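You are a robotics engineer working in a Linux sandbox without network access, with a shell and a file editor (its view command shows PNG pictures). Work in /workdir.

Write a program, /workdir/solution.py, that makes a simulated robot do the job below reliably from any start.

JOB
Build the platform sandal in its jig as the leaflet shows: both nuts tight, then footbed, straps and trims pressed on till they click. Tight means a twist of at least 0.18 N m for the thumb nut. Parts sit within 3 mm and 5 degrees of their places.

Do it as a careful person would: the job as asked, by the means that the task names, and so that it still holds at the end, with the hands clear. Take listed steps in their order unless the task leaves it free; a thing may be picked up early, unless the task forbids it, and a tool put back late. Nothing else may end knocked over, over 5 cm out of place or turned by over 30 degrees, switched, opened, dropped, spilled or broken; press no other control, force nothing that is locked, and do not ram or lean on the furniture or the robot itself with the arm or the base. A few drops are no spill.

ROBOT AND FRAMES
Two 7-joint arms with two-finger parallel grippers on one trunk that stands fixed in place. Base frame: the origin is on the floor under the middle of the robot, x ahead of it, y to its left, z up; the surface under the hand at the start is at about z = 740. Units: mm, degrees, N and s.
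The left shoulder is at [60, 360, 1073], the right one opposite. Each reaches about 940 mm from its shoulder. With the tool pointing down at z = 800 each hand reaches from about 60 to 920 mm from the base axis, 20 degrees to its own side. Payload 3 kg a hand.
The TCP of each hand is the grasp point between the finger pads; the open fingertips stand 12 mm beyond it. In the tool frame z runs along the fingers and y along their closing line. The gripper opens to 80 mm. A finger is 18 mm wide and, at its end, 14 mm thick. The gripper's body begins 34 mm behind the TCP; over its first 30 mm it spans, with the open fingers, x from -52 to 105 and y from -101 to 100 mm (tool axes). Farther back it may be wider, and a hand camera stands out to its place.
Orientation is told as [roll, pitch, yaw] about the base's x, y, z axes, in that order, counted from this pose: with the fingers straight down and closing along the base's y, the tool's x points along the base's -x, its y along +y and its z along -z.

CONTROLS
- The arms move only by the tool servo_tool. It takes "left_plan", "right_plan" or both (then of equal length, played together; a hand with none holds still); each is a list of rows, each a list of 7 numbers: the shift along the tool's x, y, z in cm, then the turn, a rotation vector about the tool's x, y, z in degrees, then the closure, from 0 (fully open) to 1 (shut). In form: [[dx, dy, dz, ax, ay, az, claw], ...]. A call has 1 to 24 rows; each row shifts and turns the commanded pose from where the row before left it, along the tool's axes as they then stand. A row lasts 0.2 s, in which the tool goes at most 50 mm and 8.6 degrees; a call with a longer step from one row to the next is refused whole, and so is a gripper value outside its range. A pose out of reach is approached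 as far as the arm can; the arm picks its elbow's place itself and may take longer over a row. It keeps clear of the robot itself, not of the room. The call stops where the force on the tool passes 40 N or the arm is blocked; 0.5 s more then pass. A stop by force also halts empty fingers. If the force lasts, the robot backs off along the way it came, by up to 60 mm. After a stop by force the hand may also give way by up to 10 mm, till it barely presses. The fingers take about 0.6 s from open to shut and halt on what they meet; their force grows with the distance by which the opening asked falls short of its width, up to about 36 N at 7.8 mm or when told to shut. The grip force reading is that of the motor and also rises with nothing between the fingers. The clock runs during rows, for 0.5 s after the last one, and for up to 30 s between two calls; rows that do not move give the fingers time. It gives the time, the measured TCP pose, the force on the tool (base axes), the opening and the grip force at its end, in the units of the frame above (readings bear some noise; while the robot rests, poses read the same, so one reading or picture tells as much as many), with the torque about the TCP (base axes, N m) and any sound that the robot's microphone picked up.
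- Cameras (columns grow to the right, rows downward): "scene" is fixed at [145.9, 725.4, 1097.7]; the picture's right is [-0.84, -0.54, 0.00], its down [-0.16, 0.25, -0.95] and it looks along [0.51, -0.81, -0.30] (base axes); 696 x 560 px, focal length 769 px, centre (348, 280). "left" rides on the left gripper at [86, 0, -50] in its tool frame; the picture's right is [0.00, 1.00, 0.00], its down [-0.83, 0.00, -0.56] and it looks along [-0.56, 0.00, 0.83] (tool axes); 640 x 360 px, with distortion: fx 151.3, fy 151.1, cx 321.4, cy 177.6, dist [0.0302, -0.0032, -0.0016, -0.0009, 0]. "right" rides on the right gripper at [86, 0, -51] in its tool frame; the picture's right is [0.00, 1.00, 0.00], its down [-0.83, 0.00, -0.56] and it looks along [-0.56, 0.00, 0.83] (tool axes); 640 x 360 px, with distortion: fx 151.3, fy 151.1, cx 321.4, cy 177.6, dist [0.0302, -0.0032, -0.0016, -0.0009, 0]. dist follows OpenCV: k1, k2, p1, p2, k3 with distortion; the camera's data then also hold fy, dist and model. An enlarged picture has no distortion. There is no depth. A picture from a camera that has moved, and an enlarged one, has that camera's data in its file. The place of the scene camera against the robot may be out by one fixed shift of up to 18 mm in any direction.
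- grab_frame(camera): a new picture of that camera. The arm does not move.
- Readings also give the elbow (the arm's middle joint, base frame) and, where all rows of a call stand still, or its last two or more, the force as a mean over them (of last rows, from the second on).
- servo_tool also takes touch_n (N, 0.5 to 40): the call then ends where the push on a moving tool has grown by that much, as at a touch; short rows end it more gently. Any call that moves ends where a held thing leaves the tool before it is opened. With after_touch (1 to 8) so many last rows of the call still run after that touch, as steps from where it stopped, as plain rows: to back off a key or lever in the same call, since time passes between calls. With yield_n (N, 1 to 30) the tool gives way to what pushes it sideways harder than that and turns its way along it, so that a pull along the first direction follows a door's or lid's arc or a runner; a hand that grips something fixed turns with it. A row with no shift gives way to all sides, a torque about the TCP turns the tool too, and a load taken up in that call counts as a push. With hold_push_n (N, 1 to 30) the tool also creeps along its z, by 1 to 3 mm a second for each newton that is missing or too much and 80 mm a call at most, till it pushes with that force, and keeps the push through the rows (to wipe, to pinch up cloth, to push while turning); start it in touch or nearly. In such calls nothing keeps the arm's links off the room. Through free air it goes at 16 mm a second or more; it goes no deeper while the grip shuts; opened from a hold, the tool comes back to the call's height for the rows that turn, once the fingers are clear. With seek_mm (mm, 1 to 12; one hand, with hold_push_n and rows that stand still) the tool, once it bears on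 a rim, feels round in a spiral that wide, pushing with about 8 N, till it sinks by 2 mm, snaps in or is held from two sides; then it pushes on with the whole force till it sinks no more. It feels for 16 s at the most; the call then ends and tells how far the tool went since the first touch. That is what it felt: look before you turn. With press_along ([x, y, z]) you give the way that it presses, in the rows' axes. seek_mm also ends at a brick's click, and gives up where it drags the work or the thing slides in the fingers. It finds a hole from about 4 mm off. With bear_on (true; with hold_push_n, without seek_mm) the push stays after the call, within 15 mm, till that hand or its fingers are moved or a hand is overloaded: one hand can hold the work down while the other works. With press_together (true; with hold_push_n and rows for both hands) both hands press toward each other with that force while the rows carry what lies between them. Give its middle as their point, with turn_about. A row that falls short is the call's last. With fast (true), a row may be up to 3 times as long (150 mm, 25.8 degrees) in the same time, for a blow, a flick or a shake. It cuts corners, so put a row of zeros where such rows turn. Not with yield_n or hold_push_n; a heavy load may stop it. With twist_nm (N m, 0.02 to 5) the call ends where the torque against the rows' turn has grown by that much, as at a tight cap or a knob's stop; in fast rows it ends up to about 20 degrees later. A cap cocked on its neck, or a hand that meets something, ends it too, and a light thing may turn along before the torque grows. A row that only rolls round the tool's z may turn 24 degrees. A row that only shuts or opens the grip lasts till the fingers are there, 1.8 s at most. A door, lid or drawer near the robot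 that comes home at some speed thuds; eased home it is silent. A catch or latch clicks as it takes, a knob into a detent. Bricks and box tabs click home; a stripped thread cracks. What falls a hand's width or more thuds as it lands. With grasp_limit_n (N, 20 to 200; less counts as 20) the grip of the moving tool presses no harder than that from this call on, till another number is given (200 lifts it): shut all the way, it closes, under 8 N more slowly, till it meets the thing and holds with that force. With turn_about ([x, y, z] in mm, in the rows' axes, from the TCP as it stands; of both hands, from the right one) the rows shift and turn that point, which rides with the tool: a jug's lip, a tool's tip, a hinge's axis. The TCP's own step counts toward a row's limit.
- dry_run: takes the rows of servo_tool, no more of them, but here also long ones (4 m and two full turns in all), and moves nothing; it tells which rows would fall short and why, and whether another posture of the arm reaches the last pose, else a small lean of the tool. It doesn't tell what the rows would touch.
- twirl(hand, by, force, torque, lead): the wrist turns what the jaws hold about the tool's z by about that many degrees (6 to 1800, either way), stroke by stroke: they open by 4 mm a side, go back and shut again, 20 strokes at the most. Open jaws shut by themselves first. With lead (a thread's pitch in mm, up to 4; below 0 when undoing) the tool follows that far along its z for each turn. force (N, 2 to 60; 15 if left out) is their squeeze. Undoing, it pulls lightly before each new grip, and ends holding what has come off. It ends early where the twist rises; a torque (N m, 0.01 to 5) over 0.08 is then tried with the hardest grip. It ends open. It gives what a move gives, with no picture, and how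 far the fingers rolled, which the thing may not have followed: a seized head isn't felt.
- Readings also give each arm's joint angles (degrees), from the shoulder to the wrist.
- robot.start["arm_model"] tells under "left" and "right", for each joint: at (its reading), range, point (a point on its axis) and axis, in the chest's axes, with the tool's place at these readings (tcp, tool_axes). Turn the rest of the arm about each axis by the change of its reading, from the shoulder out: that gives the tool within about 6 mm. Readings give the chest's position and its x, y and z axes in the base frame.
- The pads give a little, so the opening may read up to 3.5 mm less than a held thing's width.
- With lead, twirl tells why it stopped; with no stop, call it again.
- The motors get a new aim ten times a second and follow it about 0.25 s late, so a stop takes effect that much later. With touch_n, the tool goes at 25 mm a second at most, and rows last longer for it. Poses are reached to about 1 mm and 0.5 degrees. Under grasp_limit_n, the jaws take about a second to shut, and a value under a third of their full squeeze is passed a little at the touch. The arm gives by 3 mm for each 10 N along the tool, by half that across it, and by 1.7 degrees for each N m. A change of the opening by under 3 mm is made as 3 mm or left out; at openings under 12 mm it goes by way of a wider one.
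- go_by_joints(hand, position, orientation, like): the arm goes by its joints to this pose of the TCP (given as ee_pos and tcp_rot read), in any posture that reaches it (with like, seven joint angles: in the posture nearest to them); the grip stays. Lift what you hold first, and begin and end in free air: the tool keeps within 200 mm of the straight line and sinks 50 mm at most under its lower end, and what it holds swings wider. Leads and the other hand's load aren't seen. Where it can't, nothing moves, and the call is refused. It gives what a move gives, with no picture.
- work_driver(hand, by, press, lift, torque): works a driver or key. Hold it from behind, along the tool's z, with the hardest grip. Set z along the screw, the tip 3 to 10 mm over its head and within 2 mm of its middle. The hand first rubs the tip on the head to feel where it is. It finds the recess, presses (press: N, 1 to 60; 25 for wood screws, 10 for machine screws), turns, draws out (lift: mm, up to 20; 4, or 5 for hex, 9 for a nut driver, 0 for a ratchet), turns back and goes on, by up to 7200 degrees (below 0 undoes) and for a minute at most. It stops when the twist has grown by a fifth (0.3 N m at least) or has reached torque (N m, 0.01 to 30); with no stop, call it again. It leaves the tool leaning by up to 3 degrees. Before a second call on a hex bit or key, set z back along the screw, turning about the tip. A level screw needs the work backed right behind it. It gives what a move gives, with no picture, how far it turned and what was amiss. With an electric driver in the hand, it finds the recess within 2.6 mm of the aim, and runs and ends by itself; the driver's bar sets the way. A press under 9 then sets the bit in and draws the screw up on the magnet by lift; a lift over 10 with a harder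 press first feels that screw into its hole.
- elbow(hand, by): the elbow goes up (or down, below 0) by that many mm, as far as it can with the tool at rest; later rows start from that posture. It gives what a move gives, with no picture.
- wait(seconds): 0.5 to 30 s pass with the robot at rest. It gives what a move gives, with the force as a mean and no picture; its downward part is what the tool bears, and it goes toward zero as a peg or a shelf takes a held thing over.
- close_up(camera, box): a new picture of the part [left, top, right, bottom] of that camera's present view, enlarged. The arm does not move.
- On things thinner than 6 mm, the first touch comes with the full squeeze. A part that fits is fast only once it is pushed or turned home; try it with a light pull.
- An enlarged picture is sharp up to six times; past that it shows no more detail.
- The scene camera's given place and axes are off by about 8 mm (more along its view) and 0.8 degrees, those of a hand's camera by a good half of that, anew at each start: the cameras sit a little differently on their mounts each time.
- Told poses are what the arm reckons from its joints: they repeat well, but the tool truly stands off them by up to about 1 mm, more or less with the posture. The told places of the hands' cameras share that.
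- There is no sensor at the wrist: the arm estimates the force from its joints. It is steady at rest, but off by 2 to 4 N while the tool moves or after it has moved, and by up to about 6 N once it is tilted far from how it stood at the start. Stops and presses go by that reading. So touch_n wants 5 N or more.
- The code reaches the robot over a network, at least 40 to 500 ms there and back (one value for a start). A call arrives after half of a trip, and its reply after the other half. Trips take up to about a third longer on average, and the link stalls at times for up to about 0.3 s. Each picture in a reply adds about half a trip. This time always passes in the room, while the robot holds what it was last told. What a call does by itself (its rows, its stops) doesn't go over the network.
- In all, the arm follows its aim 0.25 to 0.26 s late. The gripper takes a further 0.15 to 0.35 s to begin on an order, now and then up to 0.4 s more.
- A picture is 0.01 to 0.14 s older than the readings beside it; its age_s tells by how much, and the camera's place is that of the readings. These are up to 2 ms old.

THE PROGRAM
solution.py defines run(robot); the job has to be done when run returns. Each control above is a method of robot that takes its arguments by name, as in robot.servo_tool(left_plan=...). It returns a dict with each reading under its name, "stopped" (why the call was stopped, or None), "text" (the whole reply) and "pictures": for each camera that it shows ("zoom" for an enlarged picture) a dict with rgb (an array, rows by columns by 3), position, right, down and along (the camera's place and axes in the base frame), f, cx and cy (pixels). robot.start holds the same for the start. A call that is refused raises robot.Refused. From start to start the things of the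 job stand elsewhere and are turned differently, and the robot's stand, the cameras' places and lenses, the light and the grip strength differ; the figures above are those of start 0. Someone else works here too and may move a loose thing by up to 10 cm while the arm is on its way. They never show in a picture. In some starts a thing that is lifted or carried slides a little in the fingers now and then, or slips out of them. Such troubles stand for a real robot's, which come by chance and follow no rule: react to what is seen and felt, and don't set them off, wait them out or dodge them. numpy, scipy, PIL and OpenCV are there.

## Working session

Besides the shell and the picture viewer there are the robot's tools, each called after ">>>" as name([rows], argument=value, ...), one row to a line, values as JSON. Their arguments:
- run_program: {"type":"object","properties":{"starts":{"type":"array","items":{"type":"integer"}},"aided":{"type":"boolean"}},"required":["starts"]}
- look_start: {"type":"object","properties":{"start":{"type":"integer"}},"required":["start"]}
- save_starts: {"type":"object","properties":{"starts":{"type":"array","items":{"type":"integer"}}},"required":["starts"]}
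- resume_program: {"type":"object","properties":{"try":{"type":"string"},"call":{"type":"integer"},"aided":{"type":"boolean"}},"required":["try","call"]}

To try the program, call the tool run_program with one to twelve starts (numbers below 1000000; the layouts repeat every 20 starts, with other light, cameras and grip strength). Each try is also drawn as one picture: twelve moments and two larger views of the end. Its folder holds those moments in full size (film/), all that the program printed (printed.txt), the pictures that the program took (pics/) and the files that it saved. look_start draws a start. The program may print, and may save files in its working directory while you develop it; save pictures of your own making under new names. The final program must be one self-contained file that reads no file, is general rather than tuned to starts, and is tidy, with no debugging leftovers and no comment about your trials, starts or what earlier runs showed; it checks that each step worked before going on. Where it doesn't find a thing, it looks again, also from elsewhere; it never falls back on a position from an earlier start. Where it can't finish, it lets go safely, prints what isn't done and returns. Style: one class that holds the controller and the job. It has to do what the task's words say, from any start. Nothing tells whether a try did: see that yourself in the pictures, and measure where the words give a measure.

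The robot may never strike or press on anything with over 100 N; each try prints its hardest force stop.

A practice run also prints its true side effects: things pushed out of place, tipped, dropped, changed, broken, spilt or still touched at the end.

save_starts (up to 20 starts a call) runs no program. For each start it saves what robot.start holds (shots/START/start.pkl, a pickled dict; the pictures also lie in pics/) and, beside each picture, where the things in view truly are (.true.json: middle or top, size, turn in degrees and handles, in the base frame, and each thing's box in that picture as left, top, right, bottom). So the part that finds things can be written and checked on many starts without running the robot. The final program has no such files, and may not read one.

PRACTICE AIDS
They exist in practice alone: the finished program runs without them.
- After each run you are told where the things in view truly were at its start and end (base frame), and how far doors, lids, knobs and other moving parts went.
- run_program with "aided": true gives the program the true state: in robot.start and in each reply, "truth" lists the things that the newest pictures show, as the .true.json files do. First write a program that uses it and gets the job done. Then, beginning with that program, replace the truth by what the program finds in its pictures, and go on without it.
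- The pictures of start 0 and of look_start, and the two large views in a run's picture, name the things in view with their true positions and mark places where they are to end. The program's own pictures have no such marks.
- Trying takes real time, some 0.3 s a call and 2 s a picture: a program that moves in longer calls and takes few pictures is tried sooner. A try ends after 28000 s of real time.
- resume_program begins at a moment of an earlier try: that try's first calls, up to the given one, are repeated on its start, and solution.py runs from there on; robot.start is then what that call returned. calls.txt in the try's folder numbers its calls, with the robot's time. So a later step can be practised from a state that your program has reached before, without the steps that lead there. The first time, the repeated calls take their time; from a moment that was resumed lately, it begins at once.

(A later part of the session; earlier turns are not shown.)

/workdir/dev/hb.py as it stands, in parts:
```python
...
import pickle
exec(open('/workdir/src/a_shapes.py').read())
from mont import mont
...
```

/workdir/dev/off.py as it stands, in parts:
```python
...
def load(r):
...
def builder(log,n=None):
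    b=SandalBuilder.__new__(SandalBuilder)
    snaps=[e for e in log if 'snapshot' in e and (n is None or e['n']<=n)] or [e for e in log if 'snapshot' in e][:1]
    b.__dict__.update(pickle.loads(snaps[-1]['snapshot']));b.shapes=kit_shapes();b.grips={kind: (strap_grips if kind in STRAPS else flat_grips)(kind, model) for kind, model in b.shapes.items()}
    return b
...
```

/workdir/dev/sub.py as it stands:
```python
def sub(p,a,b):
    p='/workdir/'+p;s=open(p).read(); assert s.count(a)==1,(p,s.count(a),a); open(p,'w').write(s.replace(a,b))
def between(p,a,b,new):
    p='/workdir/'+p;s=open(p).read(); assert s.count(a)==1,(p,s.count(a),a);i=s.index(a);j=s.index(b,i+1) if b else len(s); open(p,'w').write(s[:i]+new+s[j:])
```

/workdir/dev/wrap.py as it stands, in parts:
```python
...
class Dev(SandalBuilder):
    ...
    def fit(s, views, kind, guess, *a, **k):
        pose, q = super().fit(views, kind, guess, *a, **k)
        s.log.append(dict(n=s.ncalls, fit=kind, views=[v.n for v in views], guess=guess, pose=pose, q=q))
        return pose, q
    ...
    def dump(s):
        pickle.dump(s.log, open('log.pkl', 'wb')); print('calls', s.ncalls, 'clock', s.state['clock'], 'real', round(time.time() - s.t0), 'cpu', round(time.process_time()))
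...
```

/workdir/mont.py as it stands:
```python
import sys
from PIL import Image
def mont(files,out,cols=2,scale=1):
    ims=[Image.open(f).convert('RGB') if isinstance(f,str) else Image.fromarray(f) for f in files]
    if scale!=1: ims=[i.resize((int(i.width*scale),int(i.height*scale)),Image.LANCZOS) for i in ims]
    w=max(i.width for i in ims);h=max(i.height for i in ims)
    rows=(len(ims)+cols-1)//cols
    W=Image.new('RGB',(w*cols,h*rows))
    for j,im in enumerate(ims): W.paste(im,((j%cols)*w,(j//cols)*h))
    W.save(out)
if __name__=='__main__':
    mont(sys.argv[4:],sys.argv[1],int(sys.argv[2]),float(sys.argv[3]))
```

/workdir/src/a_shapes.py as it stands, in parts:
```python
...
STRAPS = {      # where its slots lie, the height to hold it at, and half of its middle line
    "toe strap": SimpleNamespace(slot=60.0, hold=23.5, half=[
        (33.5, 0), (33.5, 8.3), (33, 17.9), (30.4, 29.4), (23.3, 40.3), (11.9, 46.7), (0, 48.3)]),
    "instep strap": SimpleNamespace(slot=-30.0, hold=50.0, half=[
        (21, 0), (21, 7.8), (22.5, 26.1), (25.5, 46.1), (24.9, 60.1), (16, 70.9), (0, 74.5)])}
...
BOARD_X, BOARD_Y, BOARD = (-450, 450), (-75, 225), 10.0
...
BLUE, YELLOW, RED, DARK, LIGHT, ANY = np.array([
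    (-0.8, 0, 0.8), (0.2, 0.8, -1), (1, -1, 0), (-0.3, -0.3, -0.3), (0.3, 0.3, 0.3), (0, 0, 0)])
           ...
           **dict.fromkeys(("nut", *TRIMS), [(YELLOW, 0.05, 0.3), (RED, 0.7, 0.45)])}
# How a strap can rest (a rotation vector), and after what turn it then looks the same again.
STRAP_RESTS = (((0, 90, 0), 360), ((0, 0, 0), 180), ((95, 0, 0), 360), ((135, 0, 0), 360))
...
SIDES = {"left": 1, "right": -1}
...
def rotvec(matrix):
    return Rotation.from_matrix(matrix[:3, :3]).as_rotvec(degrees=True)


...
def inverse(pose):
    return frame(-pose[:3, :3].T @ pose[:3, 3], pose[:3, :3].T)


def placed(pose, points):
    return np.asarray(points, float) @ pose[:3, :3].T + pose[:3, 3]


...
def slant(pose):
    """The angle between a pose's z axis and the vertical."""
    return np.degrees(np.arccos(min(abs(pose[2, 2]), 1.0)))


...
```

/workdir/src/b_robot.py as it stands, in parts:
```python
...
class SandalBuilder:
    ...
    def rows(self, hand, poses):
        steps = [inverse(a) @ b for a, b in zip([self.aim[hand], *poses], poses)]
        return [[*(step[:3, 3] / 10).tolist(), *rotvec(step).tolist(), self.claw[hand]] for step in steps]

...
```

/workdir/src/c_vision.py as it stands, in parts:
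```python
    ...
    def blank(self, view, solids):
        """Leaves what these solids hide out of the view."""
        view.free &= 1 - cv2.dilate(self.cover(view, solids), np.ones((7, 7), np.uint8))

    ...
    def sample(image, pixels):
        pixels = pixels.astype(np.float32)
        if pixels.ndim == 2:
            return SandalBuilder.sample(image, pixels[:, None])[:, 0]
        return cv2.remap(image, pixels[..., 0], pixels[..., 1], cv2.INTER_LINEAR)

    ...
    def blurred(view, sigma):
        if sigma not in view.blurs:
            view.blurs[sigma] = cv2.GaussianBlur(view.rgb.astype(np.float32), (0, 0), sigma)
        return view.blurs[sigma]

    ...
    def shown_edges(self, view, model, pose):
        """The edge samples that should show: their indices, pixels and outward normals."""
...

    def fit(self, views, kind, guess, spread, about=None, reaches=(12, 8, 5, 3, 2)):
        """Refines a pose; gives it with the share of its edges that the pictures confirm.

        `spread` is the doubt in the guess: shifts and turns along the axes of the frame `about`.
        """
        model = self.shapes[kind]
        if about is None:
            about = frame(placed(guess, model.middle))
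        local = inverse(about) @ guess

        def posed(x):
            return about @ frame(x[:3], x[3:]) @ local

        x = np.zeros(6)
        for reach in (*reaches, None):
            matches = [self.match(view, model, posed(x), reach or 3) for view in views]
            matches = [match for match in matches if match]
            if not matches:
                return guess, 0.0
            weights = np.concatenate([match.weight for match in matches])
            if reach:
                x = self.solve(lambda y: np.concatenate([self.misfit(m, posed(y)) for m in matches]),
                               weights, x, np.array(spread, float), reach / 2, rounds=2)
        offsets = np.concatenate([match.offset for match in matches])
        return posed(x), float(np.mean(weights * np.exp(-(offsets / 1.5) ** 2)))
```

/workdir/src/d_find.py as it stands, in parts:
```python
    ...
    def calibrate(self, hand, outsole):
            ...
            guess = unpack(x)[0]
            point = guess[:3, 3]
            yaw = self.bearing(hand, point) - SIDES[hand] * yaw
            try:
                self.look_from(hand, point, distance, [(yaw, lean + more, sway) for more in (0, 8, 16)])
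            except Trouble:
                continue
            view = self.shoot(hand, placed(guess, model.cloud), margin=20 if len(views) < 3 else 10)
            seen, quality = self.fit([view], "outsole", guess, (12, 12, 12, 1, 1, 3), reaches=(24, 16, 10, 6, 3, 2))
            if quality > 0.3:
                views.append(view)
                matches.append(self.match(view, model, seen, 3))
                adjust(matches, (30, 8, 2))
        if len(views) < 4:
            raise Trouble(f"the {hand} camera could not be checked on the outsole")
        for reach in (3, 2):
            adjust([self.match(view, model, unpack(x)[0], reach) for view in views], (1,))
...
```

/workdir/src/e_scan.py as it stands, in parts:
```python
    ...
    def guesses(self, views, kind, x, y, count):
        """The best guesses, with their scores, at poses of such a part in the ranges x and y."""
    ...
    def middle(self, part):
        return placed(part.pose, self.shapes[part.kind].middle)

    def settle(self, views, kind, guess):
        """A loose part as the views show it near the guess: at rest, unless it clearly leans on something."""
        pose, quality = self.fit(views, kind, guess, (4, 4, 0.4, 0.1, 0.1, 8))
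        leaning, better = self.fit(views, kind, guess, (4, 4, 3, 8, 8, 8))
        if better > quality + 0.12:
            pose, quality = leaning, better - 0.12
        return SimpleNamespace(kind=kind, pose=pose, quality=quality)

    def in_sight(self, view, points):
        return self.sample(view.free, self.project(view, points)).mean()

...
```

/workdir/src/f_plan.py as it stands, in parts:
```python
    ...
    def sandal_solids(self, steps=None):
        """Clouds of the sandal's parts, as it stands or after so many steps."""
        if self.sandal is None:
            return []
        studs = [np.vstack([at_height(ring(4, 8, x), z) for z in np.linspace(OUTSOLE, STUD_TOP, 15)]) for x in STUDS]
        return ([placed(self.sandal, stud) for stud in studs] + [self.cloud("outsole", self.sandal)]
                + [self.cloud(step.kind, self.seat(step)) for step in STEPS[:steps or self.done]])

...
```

View /tmp/m.png

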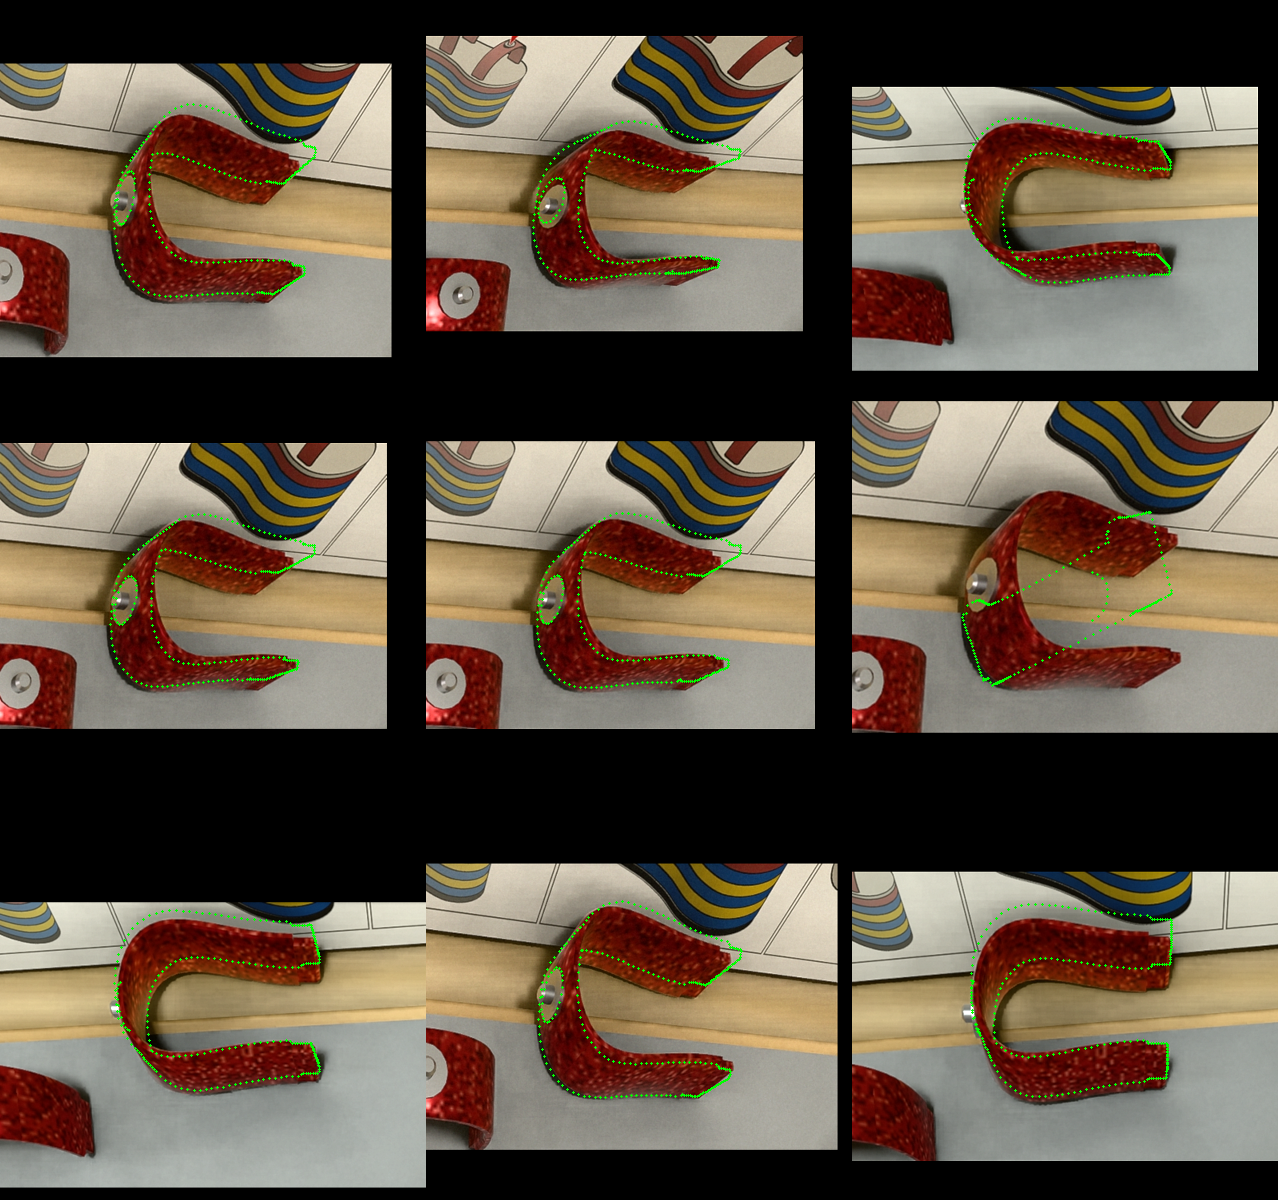

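```bash
cd /workdir/dev; cat > /tmp/a.py <<'E'
from off import *
log,V=load('023_start29')
b=builder(log,300)
for v in V:
    if v.n<280 and 'look_round' in v.tag: print(v.n,v.hand,v.tag[-30:],end=' | ')
print()
S=[v for v in V if v.tag.endswith('look_round/shoot') and v.n<280]
for i in range(0,len(S),3):
    views=S[i:i+3];hand=views[0].hand
    outward = np.sign(b.board[1, 0]) * SIDES[hand]
    ends = placed(b.board, [(-40 * outward, BOARD_Y[0] - 220, 0), (520 * outward, BOARD_Y[1] + 50, 0)])
    for v in views: b.blank(v,b.sandal_solids(1)[:3])
    for kind in STRAPS:
        g=b.guesses(views,kind,*np.sort(ends, axis=0).T[:2],3)
        print([v.n for v in views],kind,[(round(s,2),*placed(p,b.shapes[kind].middle).round().astype(int).tolist(),int(slant(p))) for s,p in g])
E
python - < /tmp/a.py | cut -c1-450
```

```text
57 left tempt/survey/survey/look_round | 60 left tempt/survey/survey/look_round | 63 left tempt/survey/survey/look_round | 65 left ey/survey/look_round/sightings | 66 left ey/survey/look_round/sightings | 67 left ey/survey/look_round/sightings | 68 left ey/survey/look_round/sightings | 69 left ey/survey/look_round/sightings | 70 left ey/survey/look_round/sightings | 72 left ey/survey/look_round/sightings | 78 right tempt/survey/survey/look_round 
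```

```bash
cd /workdir/dev; cat > /tmp/a.py <<'E'
from off import *
log,V=load('023_start29')
b=builder(log,300)
S=[v for v in V if v.tag.endswith('look_round') and v.n<280]
for i in range(0,len(S),3):
    views=S[i:i+3];hand=views[0].hand
    outward = np.sign(b.board[1, 0]) * SIDES[hand]
    ends = placed(b.board, [(-40 * outward, BOARD_Y[0] - 220, 0), (520 * outward, BOARD_Y[1] + 50, 0)])
    for kind in STRAPS:
        g=b.guesses(views,kind,*np.sort(ends, axis=0).T[:2],3)
        print([v.n for v in views],hand,kind,[(round(float(s),2),*placed(p,b.shapes[kind].middle).round().astype(int).tolist(),int(slant(p))) for s,p in g])
print([(e['n'],e['fit'][:3],round(e['q'],2),*placed(e['pose'],b.shapes[e['fit']].middle).round().astype(int).tolist()) for e in log if e.get('fit') in STRAPS and e['n']<110])
E
python - < /tmp/a.py | cut -c1-1450
```

```text
[57, 60, 63] left toe strap [(0.75, 765, -70, 762, 89), (0.72, 797, -172, 762, 89), (0.72, 797, -155, 776, 45), (0.72, 775, -80, 776, 45), (0.72, 775, -77, 783, 85), (0.72, 792, -157, 783, 85), (0.71, 775, -102, 778, 0), (0.71, 765, -72, 778, 0), (0.69, 790, -122, 776, 45), (0.69, 775, -102, 783, 85), (0.68, 792, -122, 778, 0), (0.67, 780, -67, 762, 89)]
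[57, 60, 63] left instep strap [(0.8, 803, -166, 762, 89), (0.72, 793, -154, 784, 45), (0.68, 758, -61, 791, 0), (0.67, 831, -176, 784, 45), (0.67, 793, -144, 791, 0), (0.66, 836, -159, 784, 45), (0.66, 761, -66, 778, 85), (0.66, 756, -71, 762, 89), (0.64, 788, -126, 762, 89), (0.63, 808, -171, 778, 85), (0.63, 786, -119, 778, 85), (0.62, 776, -111, 791, 0)]
[78, 81, 84] right toe strap [(0.79, 797, -171, 762, 89), (0.74, 800, -171, 778, 0), (0.7, 795, -178, 776, 45), (0.69, 757, -91, 783, 84), (0.68, 767, -76, 776, 45), (0.67, 750, -78, 778, 0), (0.67, 760, -81, 762, 89), (0.67, 780, -111, 762, 89)]
[78, 81, 84] right instep strap [(0.84, 803, -168, 762, 89), (0.7, 756, -88, 791, 0), (0.7, 788, -178, 784, 45), (0.67, 843, -180, 752, 89), (0.65, 758, -78, 778, 84), (0.64, 768, -130, 791, 0), (0.63, 806, -193, 778, 85), (0.63, 803, -178, 778, 85), (0.63, 781, -118, 762, 89), (0.62, 786, -188, 791, 0)]
[97, 100, 103] left toe strap [(0.76, 800, -167, 762, 89), (0.75, 762, -67, 776, 45), (0.72, 800, -152, 776, 45), (0.72, 762, -72, 783, 85), (0.72, 765, -72, 778, 0), (0.71, 797, -125, 776, 45), (0.71, 792, -102, 778, 0), (0.7, 770, -92, 783, 85), (0.7, 795, -155, 783, 85), (0.7, 775, -102, 778, 0), (0.69, 775, -105, 762, 89), (0.69, 775, -82, 762, 89)]
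[97, 100, 103] left instep strap [(0.8, 803, -164, 762, 89), (0.7, 796, -139, 791, 0), (0.7, 791, -99, 784, 45), (0.69, 763, -61, 778, 85), (0.69, 763, -66, 784, 45), (0.69, 761, -59, 791, 0), (0.67, 766, -99, 778, 85), (0.67, 766, -119, 784, 45), (0.66, 846, -184, 752, 89), (0.66, 786, -86, 791, 0), (0.65, 808, -154, 778, 85), (0.64, 751, -76, 762, 89)]
[114, 117, 120] right toe strap [(0.81, 797, -166, 762, 89), (0.75, 790, -171, 776, 45), (0.74, 800, -171, 778, 0), (0.72, 790, -168, 783, 85), (0.69, 765, -78, 776, 45), (0.69, 855, -163, 752, 89), (0.68, 832, -191, 783, 85), (0.68, 850, -188, 752, 89), (0.67, 847, -201, 768, 0), (0.65, 865, -168, 768, 0)]
[114, 117, 120] right instep strap [(0.89, 803, -168, 762, 89), (0.73, 796, -175, 791, 0), (0.7, 768, -130, 791, 0), (0.69, 841, -175, 781, 0), (0.68, 796, -170, 784, 45), (0.67, 846, -180, 752, 89), (0.67, 763, -78, 778, 85), (0.66, 838, -198, 784, 45), (0.65, 791, -175, 778, 85), (0.64, 848, -155, 752, 89), (0.63, 848, -170, 768, 85)]
[131, 134, 137] left toe strap [(0.75, 800, -170, 762, 89), (0.72, 765, -80, 762, 89), (0.72, 800, -152, 776, 45), (0.71, 792, -157, 783, 85), (0.7, 757, -70, 776, 45), (0.7, 775, -85, 783, 85), (0.7, 767, -72, 778, 0), (0.7, 775, -77, 776, 45), (0.7, 760, -75, 783, 84), (0.69, 772, -102, 778, 0), (0.68, 797, -165, 778, 0)]
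[131, 134, 137] left instep strap [(0.81, 803, -166, 762, 89), (0.7, 793, -151, 784, 45), (0.7, 768, -116, 784, 45), (0.69, 793, -146, 791, 0), (0.68, 836, -159, 784, 45), (0.68, 756, -61, 791, 0), (0.67, 758, -69, 778, 84), (0.65, 773, -106, 778, 84), (0.65, 768, -91, 791, 0), (0.64, 753, -76, 762, 89), (0.64, 806, -156, 778, 85), (0.64, 848, -184, 752, 89)]
[148, 151, 154] right toe strap [(0.8, 800, -166, 762, 89), (0.76, 792, -166, 776, 45), (0.73, 797, -168, 778, 0), (0.73, 792, -161, 783, 85), (0.72, 847, -201, 768, 0), (0.7, 767, -76, 776, 45), (0.7, 845, -183, 752, 89), (0.68, 757, -81, 762, 89)]
[148, 151, 154] right instep strap [(0.86, 803, -165, 762, 89), (0.72, 768, -130, 791, 0), (0.71, 796, -170, 784, 45), (0.7, 791, -173, 791, 0), (0.69, 843, -160, 774, 45), (0.69, 841, -193, 774, 45), (0.69, 793, -173, 778, 85), (0.69, 846, -173, 752, 89), (0.67, 833, -195, 791, 0), (0.66, 758, -75, 778, 84), (0.63, 758, -178, 762, 89), (0.63, 846, -188, 768, 85)]
[175, 178, 181] left toe strap [(0.74, 775, -80, 776, 45), (0.73, 765, -70, 762, 89), (0.73, 805, -160, 762, 89), (0.71, 797, -175, 762, 89), (0.71, 790, -157, 783, 85), (0.71, 795, -155, 776, 45), (0.7, 775, -77, 783, 85), (0.7, 765, -70, 778, 0), (0.69, 790, -122, 776, 45), (0.69, 777, -102, 778, 0), (0.68, 792, -125, 778, 0), (0.68, 825, -175, 783, 85)]
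[175, 178, 181] left instep strap [(0.8, 801, -166, 762, 89), (0.7, 798, -159, 784, 45), (0.68, 763, -64, 791, 0), (0.67, 793, -144, 791, 0), (0.66, 756, -71, 762, 89), (0.66, 761, -66, 778, 85), (0.66, 828, -176, 784, 45), (0.65, 833, -156, 784, 45), (0.64, 778, -111, 791, 0), (0.63, 786, -119, 778, 85), (0.63, 806, -174, 778, 85), (0.63, 788, -126, 762, 89)]
[193, 196, 199] right toe strap [(0.79, 802, -156, 762, 89), (0.78, 797, -166, 762, 89), (0.73, 800, -171, 778, 0), (0.7, 795, -178, 776, 45), (0.69, 757, -91, 783, 84), (0.69, 767, -76, 776, 45), (0.68, 757, -76, 776, 45), (0.68, 780, -111, 762, 89), (0.67, 750, -78, 778, 0)]
[193, 196, 199] right instep strap [(0.84, 803, -168, 762, 89), (0.69, 793, -183, 784, 45), (0.69, 756, -88, 791, 0), (0.68, 843, -178, 752, 89), (0.65, 761, -78, 778, 84), (0.64, 773, -80, 778, 85), (0.63, 806, -195, 778, 85), (0.63, 781, -118, 762, 89), (0.63, 768, -130, 791, 0), (0.62, 786, -188, 791, 0), (0.6, 828, -190, 784, 45)]
[212, 215, 218] left toe strap [(0.76, 802, -165, 762, 89), (0.73, 762, -67, 776, 45), (0.72, 797, -155, 776, 45), (0.72, 795, -127, 776, 45), (0.72, 770, -95, 783, 85), (0.72, 765, -75, 778, 0), (0.71, 792, -105, 778, 0), (0.71, 762, -75, 783, 85), (0.7, 775, -105, 778, 0), (0.7, 795, -157, 783, 85), (0.7, 760, -77, 762, 89), (0.69, 780, -110, 762, 89)]
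[212, 215, 218] left instep strap [(0.8, 803, -176, 762, 89), (0.71, 761, -59, 791, 0), (0.7, 793, -141, 791, 0), (0.7, 763, -66, 778, 85), (0.69, 791, -101, 784, 45), (0.68, 766, -121, 784, 45), (0.68, 763, -66, 784, 45), (0.67, 766, -101, 778, 85), (0.66, 763, -79, 778, 85), (0.66, 768, -89, 791, 0), (0.66, 846, -181, 752, 89), (0.63, 763, -141, 762, 89)]
[229, 232, 235] right toe strap [(0.8, 797, -168, 762, 89), (0.76, 790, -171, 776, 45), (0.74, 800, -171, 778, 0), (0.72, 790, -168, 783, 85), (0.7, 855, -163, 752, 89), (0.69, 765, -76, 783, 85), (0.69, 765, -78, 776, 45), (0.69, 847, -188, 752, 89), (0.68, 832, -193, 783, 85), (0.67, 847, -201, 768, 0), (0.65, 865, -168, 768, 0)]
[229, 232, 235] right instep strap [(0.9, 803, -165, 762, 89), (0.73, 796, -175, 791, 0), (0.7, 768, -130, 791, 0), (0.69, 841, -175, 781, 0), (0.68, 796, -170, 784, 45), (0.67, 763, -80, 778, 85), (0.67, 846, -180, 752, 89), (0.65, 796, -175, 778, 84), (0.65, 841, -195, 774, 45), (0.64, 758, -180, 762, 89), (0.63, 851, -165, 768, 85)]
[247, 250, 253] left toe strap [(0.74, 797, -175, 762, 89), (0.72, 762, -75, 762, 89), (0.71, 787, -102, 776, 45), (0.71, 757, -70, 776, 45), (0.71, 792, -155, 783, 85), (0.71, 775, -82, 776, 45), (0.7, 772, -82, 783, 85), (0.7, 772, -92, 783, 85), (0.68, 782, -107, 778, 0), (0.68, 760, -70, 778, 0), (0.68, 750, -70, 778, 0)]
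[247, 250, 253] left instep strap [(0.82, 801, -166, 762, 89), (0.71, 791, -149, 784, 45), (0.71, 776, -114, 784, 45), (0.68, 791, -149, 791, 0), (0.68, 753, -61, 791, 0), (0.66, 781, -101, 778, 85), (0.66, 833, -156, 784, 45), (0.66, 758, -66, 778, 85), (0.64, 846, -184, 752, 89), (0.64, 756, -76, 762, 89), (0.64, 771, -66, 778, 85), (0.64, 788, -114, 791, 0)]
[264, 267, 270] right toe strap [(0.81, 800, -166, 762, 89), (0.75, 792, -166, 776, 45), (0.73, 797, -168, 778, 0), (0.73, 792, -161, 783, 85), (0.71, 847, -201, 768, 0), (0.7, 767, -76, 776, 45), (0.69, 845, -183, 752, 89), (0.68, 757, -76, 776, 45), (0.68, 762, -78, 762, 89)]
[264, 267, 270] right instep strap [(0.86, 803, -168, 762, 89), (0.71, 768, -130, 791, 0), (0.71, 796, -170, 784, 45), (0.7, 791, -173, 791, 0), (0.7, 843, -160, 774, 45), (0.69, 841, -193, 774, 45), (0.69, 793, -173, 778, 85), (0.68, 846, -175, 752, 89), (0.67, 756, -88, 791, 0), (0.66, 766, -78, 778, 85), (0.63, 758, -178, 762, 89), (0.63, 846, -190, 768, 85)]
[(68, 'toe', 0.31, 763, -70, 762), (68, 'toe', 0.31, 763, -70, 762), (68, 'toe', 0.34, 796, -173, 762), (68, 'toe', 0.34, 796, -173, 762), (69, 'toe', 0.38, 797, -156, 776), (69, 'toe', 0.39, 798, -155, 777), (69, 'toe', 0.35, 775, -80, 776), (69, 'toe', 0.37, 775, -80, 777), (69, 'ins', 0.41, 802, -168, 762), (69, 'ins', 0.42, 803, -168, 762), (69, 'ins', 0.33, 794, -155, 784), (69, 'ins', 0.41, 793, -153, 784), (69, 'ins', 0.31, 758, -62, 791), (69, 'ins', 0.34, 759, -62, 791), (70, 'ins', 0.34, 831, -178, 784), (70, 'ins', 0.33, 830, -176, 785), (88, 'toe', 0.38, 796, -170, 762), (88, 'toe', 0.38, 796, -170, 762), (88, 'toe', 0.33, 800, -171, 778), (88, 'toe', 0.33, 800, -171, 778), (89, 'toe', 0.38, 793, -179, 776), (89, 'toe', 0.39, 793, -179, 776), (90, 'toe', 0.29, 757, -91,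 783), (90, 'toe', 0.29, 757, -91, 783), (90, 'ins', 0.34, 803, -168, 762), (90, 'ins', 0.41, 802, -168, 764), (90, 'ins', 0.26, 756, -85, 791), (90, 'ins', 0.41, 756, -86, 794), (90, 'ins', 0.3, 788, -179, 784), (90, 'ins', 0.31, 788, -178, 783), (90, 'ins', 0.25, 845, -180, 752), (90, 'ins', 0.26, 844, -180, 752), (107, 'toe', 0.35, 800, -165, 762), (107, 'toe', 0.35, 799, -166, 762), (108, 'toe', 0.32, 764, -69, 776), (108, 'toe', 0.35, 762, -68, 776), (108, 'toe', 0.34, 801, -152, 776), (108, 'toe', 0.34, 800, -152, 776), (108, 'toe', 0.31, 764, -73, 783), (108, 'toe', 0.35, 762, -72, 784), (108, 'ins', 0.42, 803, -167, 762), (108, 'ins', 0.42, 8
```

```bash
cd /workdir/dev; nproc; free -g | head -2; ls ../runs | sed 's/_start.*//' | uniq -c | tr '\n' ' '; cat > /tmp/a.py <<'E'
from off import *
import multiprocessing as mp,os
cv2.setNumThreads(1)
def outline(b,views,kind,pose):
    model=b.shapes[kind];marks=[]
    for v in views:
        idx,px,n=b.shown_edges(v,model,pose)
        k=~model.crease[idx]
        if k.sum()<5: continue
        px,n=px[k],n[k]
        im=b.blurred(v,0.8)
        ins,out=((np.log(b.sample(im,px+d*n)+12)-v.grey)@RED for d in (-2,2.5))
        marks.append(np.clip((ins-out-0.15)/0.3,0,1))
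    return np.concatenate(marks).mean() if marks else 0
def job(d):
    log,V=load(d);b=builder(log,100000);vs={v.n:v for v in V};rows=[]
    for e in log:
        if e.get('fit') in STRAPS:
            views=[vs[n] for n in e['views']]
            tag=views[0].tag.split('/')[-1]
            if tag not in('sightings','inspect'): continue
            for v in views: b.lens[v.hand]=v.lens
            mid=placed(e['pose'],b.shapes[e['fit']].middle)
            T=[t for v in views for t in v.truth if t['name']==e['fit']]
            ok=bool(T) and np.linalg.norm(mid-T[0]['centre'])<4 and abs(slant(e['pose'])-T[0]['tilt'])<10
            rows.append((d[-2:],e['n'],e['fit'][:3],tag,ok,e['q'],outline(b,views,e['fit'],e['pose'])))
    return rows
R=sum(mp.Pool(4).map(job,sorted(glob.glob('/workdir/runs/023*'))),[])
pickle.dump(R,open('/tmp/R.pkl','wb'))
np.set_printoptions(precision=2)
for tag in('sightings','inspect'):
  for ok in(True,False):
    A=np.array([r[5:] for r in R if r[3]==tag and r[4]==ok]);P=[0,5,25,50,75,95,99,100]
    print(tag,ok,len(A),'\n q',np.percentile(A[:,0],P),'\n s',np.percentile(A[:,1],P),'\n qs',np.percentile(A.prod(1),P))
E
time OMP_NUM_THREADS=1 python - < /tmp/a.py | cut -c1-450
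```

```text
2
               total        used        free      shared  buff/cache   available
Mem:               3           0           2           0           1           3
      1 002       1 003       1 004       2 005       1 006       1 007       1 008       1 009       1 010       6 011       1 012       5 013       1 014       1 015       1 016       1 017       1 018       1 019       3 020      12 021       1 022      12 023 sightings True 395 
 q [0.3  0.39 0.5  0.61 0.7  0.77 0.78 0.79] 
 s [0.28 0.44 0.67 0.78 0.84 0.88 0.92 0.97] 
 qs [0.11 0.17 0.34 0.48 0.58 0.67 0.69 0.75]
sightings False 1877 
 q [0.11 0.21 0.27 0.31 0.35 0.41 0.46 0.78] 
 s [0.   0.08 0.16 0.24 0.31 0.44 0.59 0.89] 
 qs [0.   0.02 0.05 0.07 0.1  0.17 0.25 0.69]
inspect True 248 
 q [0.33 0.42 0.53 0.65 0.71 0.78 0.81 0.83] 
 s [0.27 0.47 0.57 0.65 0.78 0.92 0.96 0.96] 
 qs [0.13 0.2  0.32 0.42 0.54 0.66 0.69 0.75]
inspect False 324 
 q [0.13 0.18 0.24 0.29 0.36 0.44 0.52 0.59] 
 s [0.   0.06 0.1  0.16 0.24 0.47 0.57 0.66] 
 qs [0.   0.01 0.02 0.05 0.08 0.21 0.3  0.33]
real	0m21.506s
user	0m36.397s
sys	0m3.349s
```

```bash
cd /workdir/dev; cat > sil.py <<'E'
def outline(b,views,kind,pose):
    model=b.shapes[kind];marks=[]
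    for v in views:
        idx,px,n=b.shown_edges(v,model,pose)
        k=~model.crease[idx]
        if k.sum()<5: continue
        px,n=px[k],n[k]
        im=b.blurred(v,0.8)
        ins,out=((np.log(b.sample(im,px+d*n)+12)-v.grey)@RED for d in (-2,2.5))
        marks.append(np.clip((ins-out-0.15)/0.3,0,1))
    return np.concatenate(marks).mean() if marks else 0
E
cat > /tmp/a.py <<'E'
from off import *
exec(open('sil.py').read())
log,V=load('023_start29');b=builder(log,100000);vs={v.n:v for v in V}
seen=set();kind='instep strap'
for e in log:
    if e.get('fit')==kind and e['n']<700 and tuple(e['views']) not in seen:
        mid=placed(e['guess'],b.shapes[kind].middle)
        if np.linalg.norm(mid-(803,-168,762))>6: continue
        seen.add(tuple(e['views']));views=[vs[n] for n in e['views']]
        out=[]
        t=time.time()
        for spread,reaches in (((4,4,3,8,8,8),(12,8,5,3,2)),((4,4,4,20,20,10),(12,8,5,3,2)),((4,4,4,20,20,10),(24,16,12,8,8,5,3,2)),((4,4,4,20,20,10),(16,16,12,12,8,8,5,3,2))):
            p,q=b.fit(views,kind,e['guess'],spread,reaches=reaches)
            out.append(f"{q:.2f}/{outline(b,views,kind,p):.2f} r{np.linalg.norm(rotvec(p@inverse(e['guess']))[:2]):.0f}")
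        print(e['views'],out,round(time.time()-t,1))
E
time OMP_NUM_THREADS=1 python - < /tmp/a.py | cut -c1-450
```

```text
[67, 57, 63] ['0.42/0.56 r4', '0.44/0.57 r5', '0.65/0.75 r13', '0.65/0.80 r14'] 0.4
[88, 78, 84] ['0.41/0.54 r4', '0.43/0.55 r6', '0.63/0.88 r15', '0.63/0.88 r15'] 0.3
[106, 97, 103] ['0.42/0.37 r1', '0.40/0.37 r2', '0.72/0.80 r15', '0.55/0.53 r12'] 0.3
[124, 114, 120] ['0.45/0.59 r3', '0.47/0.62 r4', '0.70/0.83 r15', '0.70/0.83 r15'] 0.3
[141, 131, 137] ['0.42/0.49 r4', '0.43/0.49 r5', '0.71/0.85 r14', '0.71/0.85 r14'] 0.4
[158, 148, 154] ['0.42/0.53 r6', '0.49/0.58 r9', '0.69/0.86 r15', '0.69/0.86 r15'] 0.4
[185, 175, 181] ['0.42/0.53 r6', '0.42/0.57 r7', '0.73/0.90 r15', '0.73/0.90 r15'] 0.4
[203, 193, 199] ['0.42/0.55 r5', '0.42/0.55 r5', '0.61/0.86 r15', '0.61/0.87 r15'] 0.4
[238, 229, 235] ['0.37/0.48 r5', '0.37/0.53 r6', '0.66/0.80 r15', '0.66/0.80 r15'] 0.3
[257, 247, 253] ['0.44/0.35 r5', '0.46/0.41 r7', '0.63/0.86 r14', '0.63/0.85 r15'] 0.4
[274, 264, 270] ['0.45/0.52 r5', '0.43/0.54 r6', '0.67/0.85 r15', '0.67/0.85 r15'] 0.3
[576, 567, 573] ['0.42/0.58 r6', '0.45/0.61 r7', '0.69/0.91 r15', '0.69/0.91 r15'] 0.4
[592, 584, 590] ['0.48/0.71 r9', '0.61/0.91 r14', '0.66/0.90 r15', '0.66/0.90 r15'] 0.4
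[608, 600, 606] ['0.44/0.42 r2', '0.45/0.45 r4', '0.74/0.83 r15', '0.74/0.83 r15'] 0.4
[624, 616, 622] ['0.50/0.66 r4', '0.53/0.66 r5', '0.72/0.86 r15', '0.72/0.86 r15'] 0.4
[665, 657, 663] ['0.44/0.54 r4', '0.44/0.53 r5', '0.71/0.89 r15', '0.71/0.89 r15'] 0.3
[681, 673, 679] ['0.42/0.59 r8', '0.42/0.62 r9', '0.72/0.88 r15', '0.72/0.88 r15'] 0.4
[697, 689, 695] ['0.44/0.59 r6', '0.43/0.60 r7', '0.71/0.92 r15', '0.70/0.92 r15'] 0.4
real	0m11.529s
user	0m10.897s
sys	0m0.495s
```

```bash
cd /workdir/dev; cat > /tmp/e.py <<'E'
from sub import *
between('src/e_scan.py','    def settle(self','    def in_sight','''    def red_outline(self, views, kind, pose):
        """The share of a strap's outline at which the views are redder inside than outside."""
        drops = []
        for view in views:
            index, pixels, normals = self.shown_edges(view, self.shapes[kind], pose)
            if len(index):
                inside, outside = (np.log(self.sample(self.blurred(view, 0.8), pixels + side * normals) + 12)
                                   for side in (-2, 2.5))
                drops.extend(((inside - outside) @ RED)[~self.shapes[kind].crease[index]])
        return np.mean(np.clip((np.array(drops or [0]) - 0.15) / 0.3, 0, 1))

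    def settle(self, views, kind, guess):
        """A loose part as the views show it near the guess: at rest, unless it clearly leans on something."""
        found = []
        for spread, reaches, doubt in (((4, 4, 0.4, 0.1, 0.1, 8), NEAR, 0), ((6, 6, 0.4, 0.1, 0.1, 10), FAR, 0.03),
                                       ((4, 4, 4, 20, 20, 10), FAR, 0.12)):
            pose, quality = self.fit(views, kind, guess, spread, reaches=reaches)
            if kind in STRAPS:
                quality = np.sqrt(quality * self.red_outline(views, kind, pose))
            found.append(SimpleNamespace(kind=kind, pose=pose, quality=quality - doubt))
        return max(found, key=lambda part: part.quality)

''')
sub('src/c_vision.py','reaches=(12, 8, 5, 3, 2)):','reaches=NEAR):')
sub('src/d_find.py','reaches=(24, 16, 10, 6, 3, 2))','reaches=FAR)')
sub('src/a_shapes.py','# How a strap can rest','''# How far (pixels) an edge is sought in each round of a fit that starts near its goal, or far from it.
NEAR, FAR = (12, 8, 5, 3, 2), (24, 16, 12, 8, 8, 5, 3, 2)
# How a strap can rest''')
E
python - < /tmp/e.py
cat > strapeval.py <<'E'
from off import *
import multiprocessing as mp,os
cv2.setNumThreads(1)
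def job(d):
    log,V=load(d);rows=[]
    S=[v for v in V if v.tag.endswith('look_round')]
    groups=[list(g) for _,g in itertools.groupby(S,key=lambda v:v.hand)][:4]
    for views in groups:
        b=builder(log,views[0].n)
        if b.board is None: b=builder(log,100000)
        hand=views[0].hand;b.lens[hand]=views[0].lens
        outward = np.sign(b.board[1, 0]) * SIDES[hand]
        ends = placed(b.board, [(-40 * outward, BOARD_Y[0] - 220, 0), (520 * outward, BOARD_Y[1] + 50, 0)])
        for kind in STRAPS:
            T=[t for v in views for t in v.truth if t['name']==kind]
            t0=time.time()
            P=[b.settle(views,kind,p) for _,p in b.guesses(views,kind,*np.sort(ends, axis=0).T[:2],3)]
            if not T: continue
            good=[p.quality for p in P if np.linalg.norm(b.middle(p)-T[0]['centre'])<5 and abs(slant(p.pose)-T[0]['tilt'])<12]
            bad=[p.quality for p in P if not(np.linalg.norm(b.middle(p)-T[0]['centre'])<5 and abs(slant(p.pose)-T[0]['tilt'])<12)]
            rows.append(f"{hand[0]}{kind[0]}{T[0]['tilt']}:{max(good,default=0):.2f}/{max(bad,default=0):.2f}")
    return d[-11:]+' '+' '.join(rows)+f' {time.time()-t0:.0f}s'
for r in mp.Pool(2).imap(job,sorted(sum((glob.glob(f'/workdir/runs/{a}*') for a in sys.argv[1:]),[]))): print(r,flush=True)
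E
time OMP_NUM_THREADS=1 python - 021 023 < strapeval.py
```

```text
multiprocessing.pool.RemoteTraceback: 
"""
Traceback (most recent call last):
  File "<stdin>", line 22, in job
UnboundLocalError: cannot access local variable 't0' where it is not associated with a value
"""

The above exception was the direct cause of the following exception:

Traceback (most recent call last):
  File "<stdin>", line 23, in <module>
UnboundLocalError: cannot access local variable 't0' where it is not associated with a value

real	0m3.260s
user	0m4.625s
sys	0m0.732s
```

```bash
cd /workdir/dev; sed -i 's/log,V=load(d);rows=\[\]/log,V=load(d);rows=[];t0=time.time()/; s/v.tag.endswith(.look_round.)/v.tag.endswith(("look_round","survey"))/' strapeval.py; time OMP_NUM_THREADS=1 python - 021 023 < strapeval.py
```

```text
021_start20 lt90:0.82/0.46 li90:0.91/0.37 rt90:0.00/0.49 ri90:0.83/0.38 lt3:0.00/0.29 li3:0.00/0.29 rt3:0.00/0.00 ri3:0.00/0.00 1s
021_start21 lt90:0.71/0.43 li90:0.74/0.42 rt90:0.81/0.43 ri90:0.78/0.37 lt90:0.74/0.41 li90:0.82/0.44 rt90:0.00/0.44 ri90:0.80/0.37 4s
021_start23 lt90:0.80/0.38 li0:0.00/0.48 rt90:0.90/0.47 ri0:0.83/0.40 lt2:0.00/0.27 li2:0.00/0.26 rt2:0.00/0.23 ri2:0.00/0.25 2s
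021_start24 lt0:0.79/0.44 li90:0.75/0.39 rt0:0.00/0.41 ri90:0.79/0.48 lt0:0.00/0.42 li90:0.74/0.41 rt0:0.00/0.00 ri90:0.00/0.00 1s
021_start25 lt90:0.83/0.37 li90:0.00/0.34 rt90:0.81/0.49 ri90:0.78/0.35 5s
021_start26 lt0:0.86/0.52 li90:0.00/0.43 rt0:0.51/0.39 ri90:0.67/0.52 lt0:0.84/0.36 li90:0.00/0.41 rt0:0.00/0.53 ri90:0.69/0.46 4s
021_start27 lt0:0.81/0.45 li90:0.79/0.45 rt0:0.79/0.38 ri90:0.70/0.51 lt0:0.74/0.47 li90:0.76/0.46 rt0:0.00/0.54 ri90:0.78/0.55 4s
021_start28 lt0:0.68/0.33 li90:0.00/0.41 rt0:0.88/0.43 ri90:0.83/0.51 lt0:0.00/0.61 li90:0.00/0.42 rt0:0.87/0.43 ri90:0.74/0.36 5s
021_start29  0s
021_start30 lt0:0.00/0.68 li90:0.64/0.44 rt0:0.00/0.43 ri90:0.80/0.53 lt0:0.82/0.44 li90:0.80/0.64 rt0:0.87/0.43 ri90:0.62/0.42 4s
021_start31 lt0:0.90/0.41 li90:0.68/0.43 rt0:0.00/0.44 ri90:0.78/0.54 4s
021_start35 lt90:0.82/0.42 li90:0.90/0.37 rt90:0.00/0.41 ri90:0.82/0.41 lt90:0.85/0.60 li90:0.92/0.44 rt90:0.00/0.45 ri90:0.78/0.51 4s
023_start20 lt90:0.81/0.44 li90:0.90/0.39 rt90:0.00/0.48 ri90:0.84/0.45 lt90:0.81/0.48 li90:0.90/0.57 rt90:0.58/0.49 ri90:0.86/0.50 4s
023_start22 lt90:0.77/0.50 li90:0.00/0.45 rt90:0.77/0.45 ri90:0.78/0.42 lt90:0.75/0.50 li90:0.00/0.47 rt90:0.78/0.48 ri90:0.82/0.52 4s
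023_start23 lt90:0.80/0.48 li0:0.00/0.48 rt90:0.87/0.48 ri0:0.82/0.39 lt90:0.78/0.61 li0:0.00/0.59 rt90:0.89/0.68 ri0:0.86/0.51 4s
023_start27 lt0:0.84/0.45 li90:0.80/0.44 rt0:0.00/0.47 ri90:0.82/0.53 lt0:0.00/0.55 li90:0.82/0.61 rt0:0.00/0.49 ri90:0.72/0.65 4s
023_start29 lt0:0.85/0.41 li85:0.75/0.47 rt0:0.56/0.38 ri85:0.72/0.54 lt0:0.79/0.55 li85:0.71/0.62 rt0:0.00/0.48 ri85:0.73/0.47 4s
023_start32 lt90:0.81/0.43 li90:0.76/0.34 rt90:0.00/0.37 ri90:0.78/0.56 4s
023_start33 lt90:0.83/0.39 li90:0.00/0.36 rt90:0.77/0.49 ri90:0.72/0.37 lt90:0.82/0.42 li90:0.00/0.35 rt90:0.82/0.50 ri90:0.70/0.41 5s
023_start34 lt0:0.77/0.40 li90:0.77/0.41 rt0:0.63/0.42 ri90:0.83/0.51 lt0:0.00/0.43 li90:0.66/0.34 rt0:0.00/0.25 ri90:0.00/0.30 3s
023_start36 lt90:0.58/0.38 li0:0.00/0.46 rt90:0.00/0.29 ri0:0.74/0.37 lt90:0.71/0.63 li0:0.88/0.58 rt90:0.00/0.62 ri0:0.75/0.50 4s
023_start37 lt90:0.63/0.41 li90:0.72/0.35 rt90:0.78/0.46 ri90:0.79/0.45 lt90:0.75/0.46 li90:0.00/0.45 rt90:0.65/0.58 ri90:0.78/0.43 4s
023_start38 lt90:0.66/0.53 li90:0.65/0.38 rt90:0.00/0.54 ri90:0.81/0.42 lt90:0.66/0.51 li90:0.74/0.45 rt90:0.00/0.52 ri90:0.83/0.48 4s
023_start39 lt90:0.78/0.48 li90:0.73/0.42 rt90:0.00/0.47 ri90:0.77/0.36 lt90:0.73/0.49 li90:0.71/0.39 rt90:0.00/0.46 ri90:0.89/0.41 4s
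real	5m32.051s
user	10m41.980s
sys	0m3.989s
```

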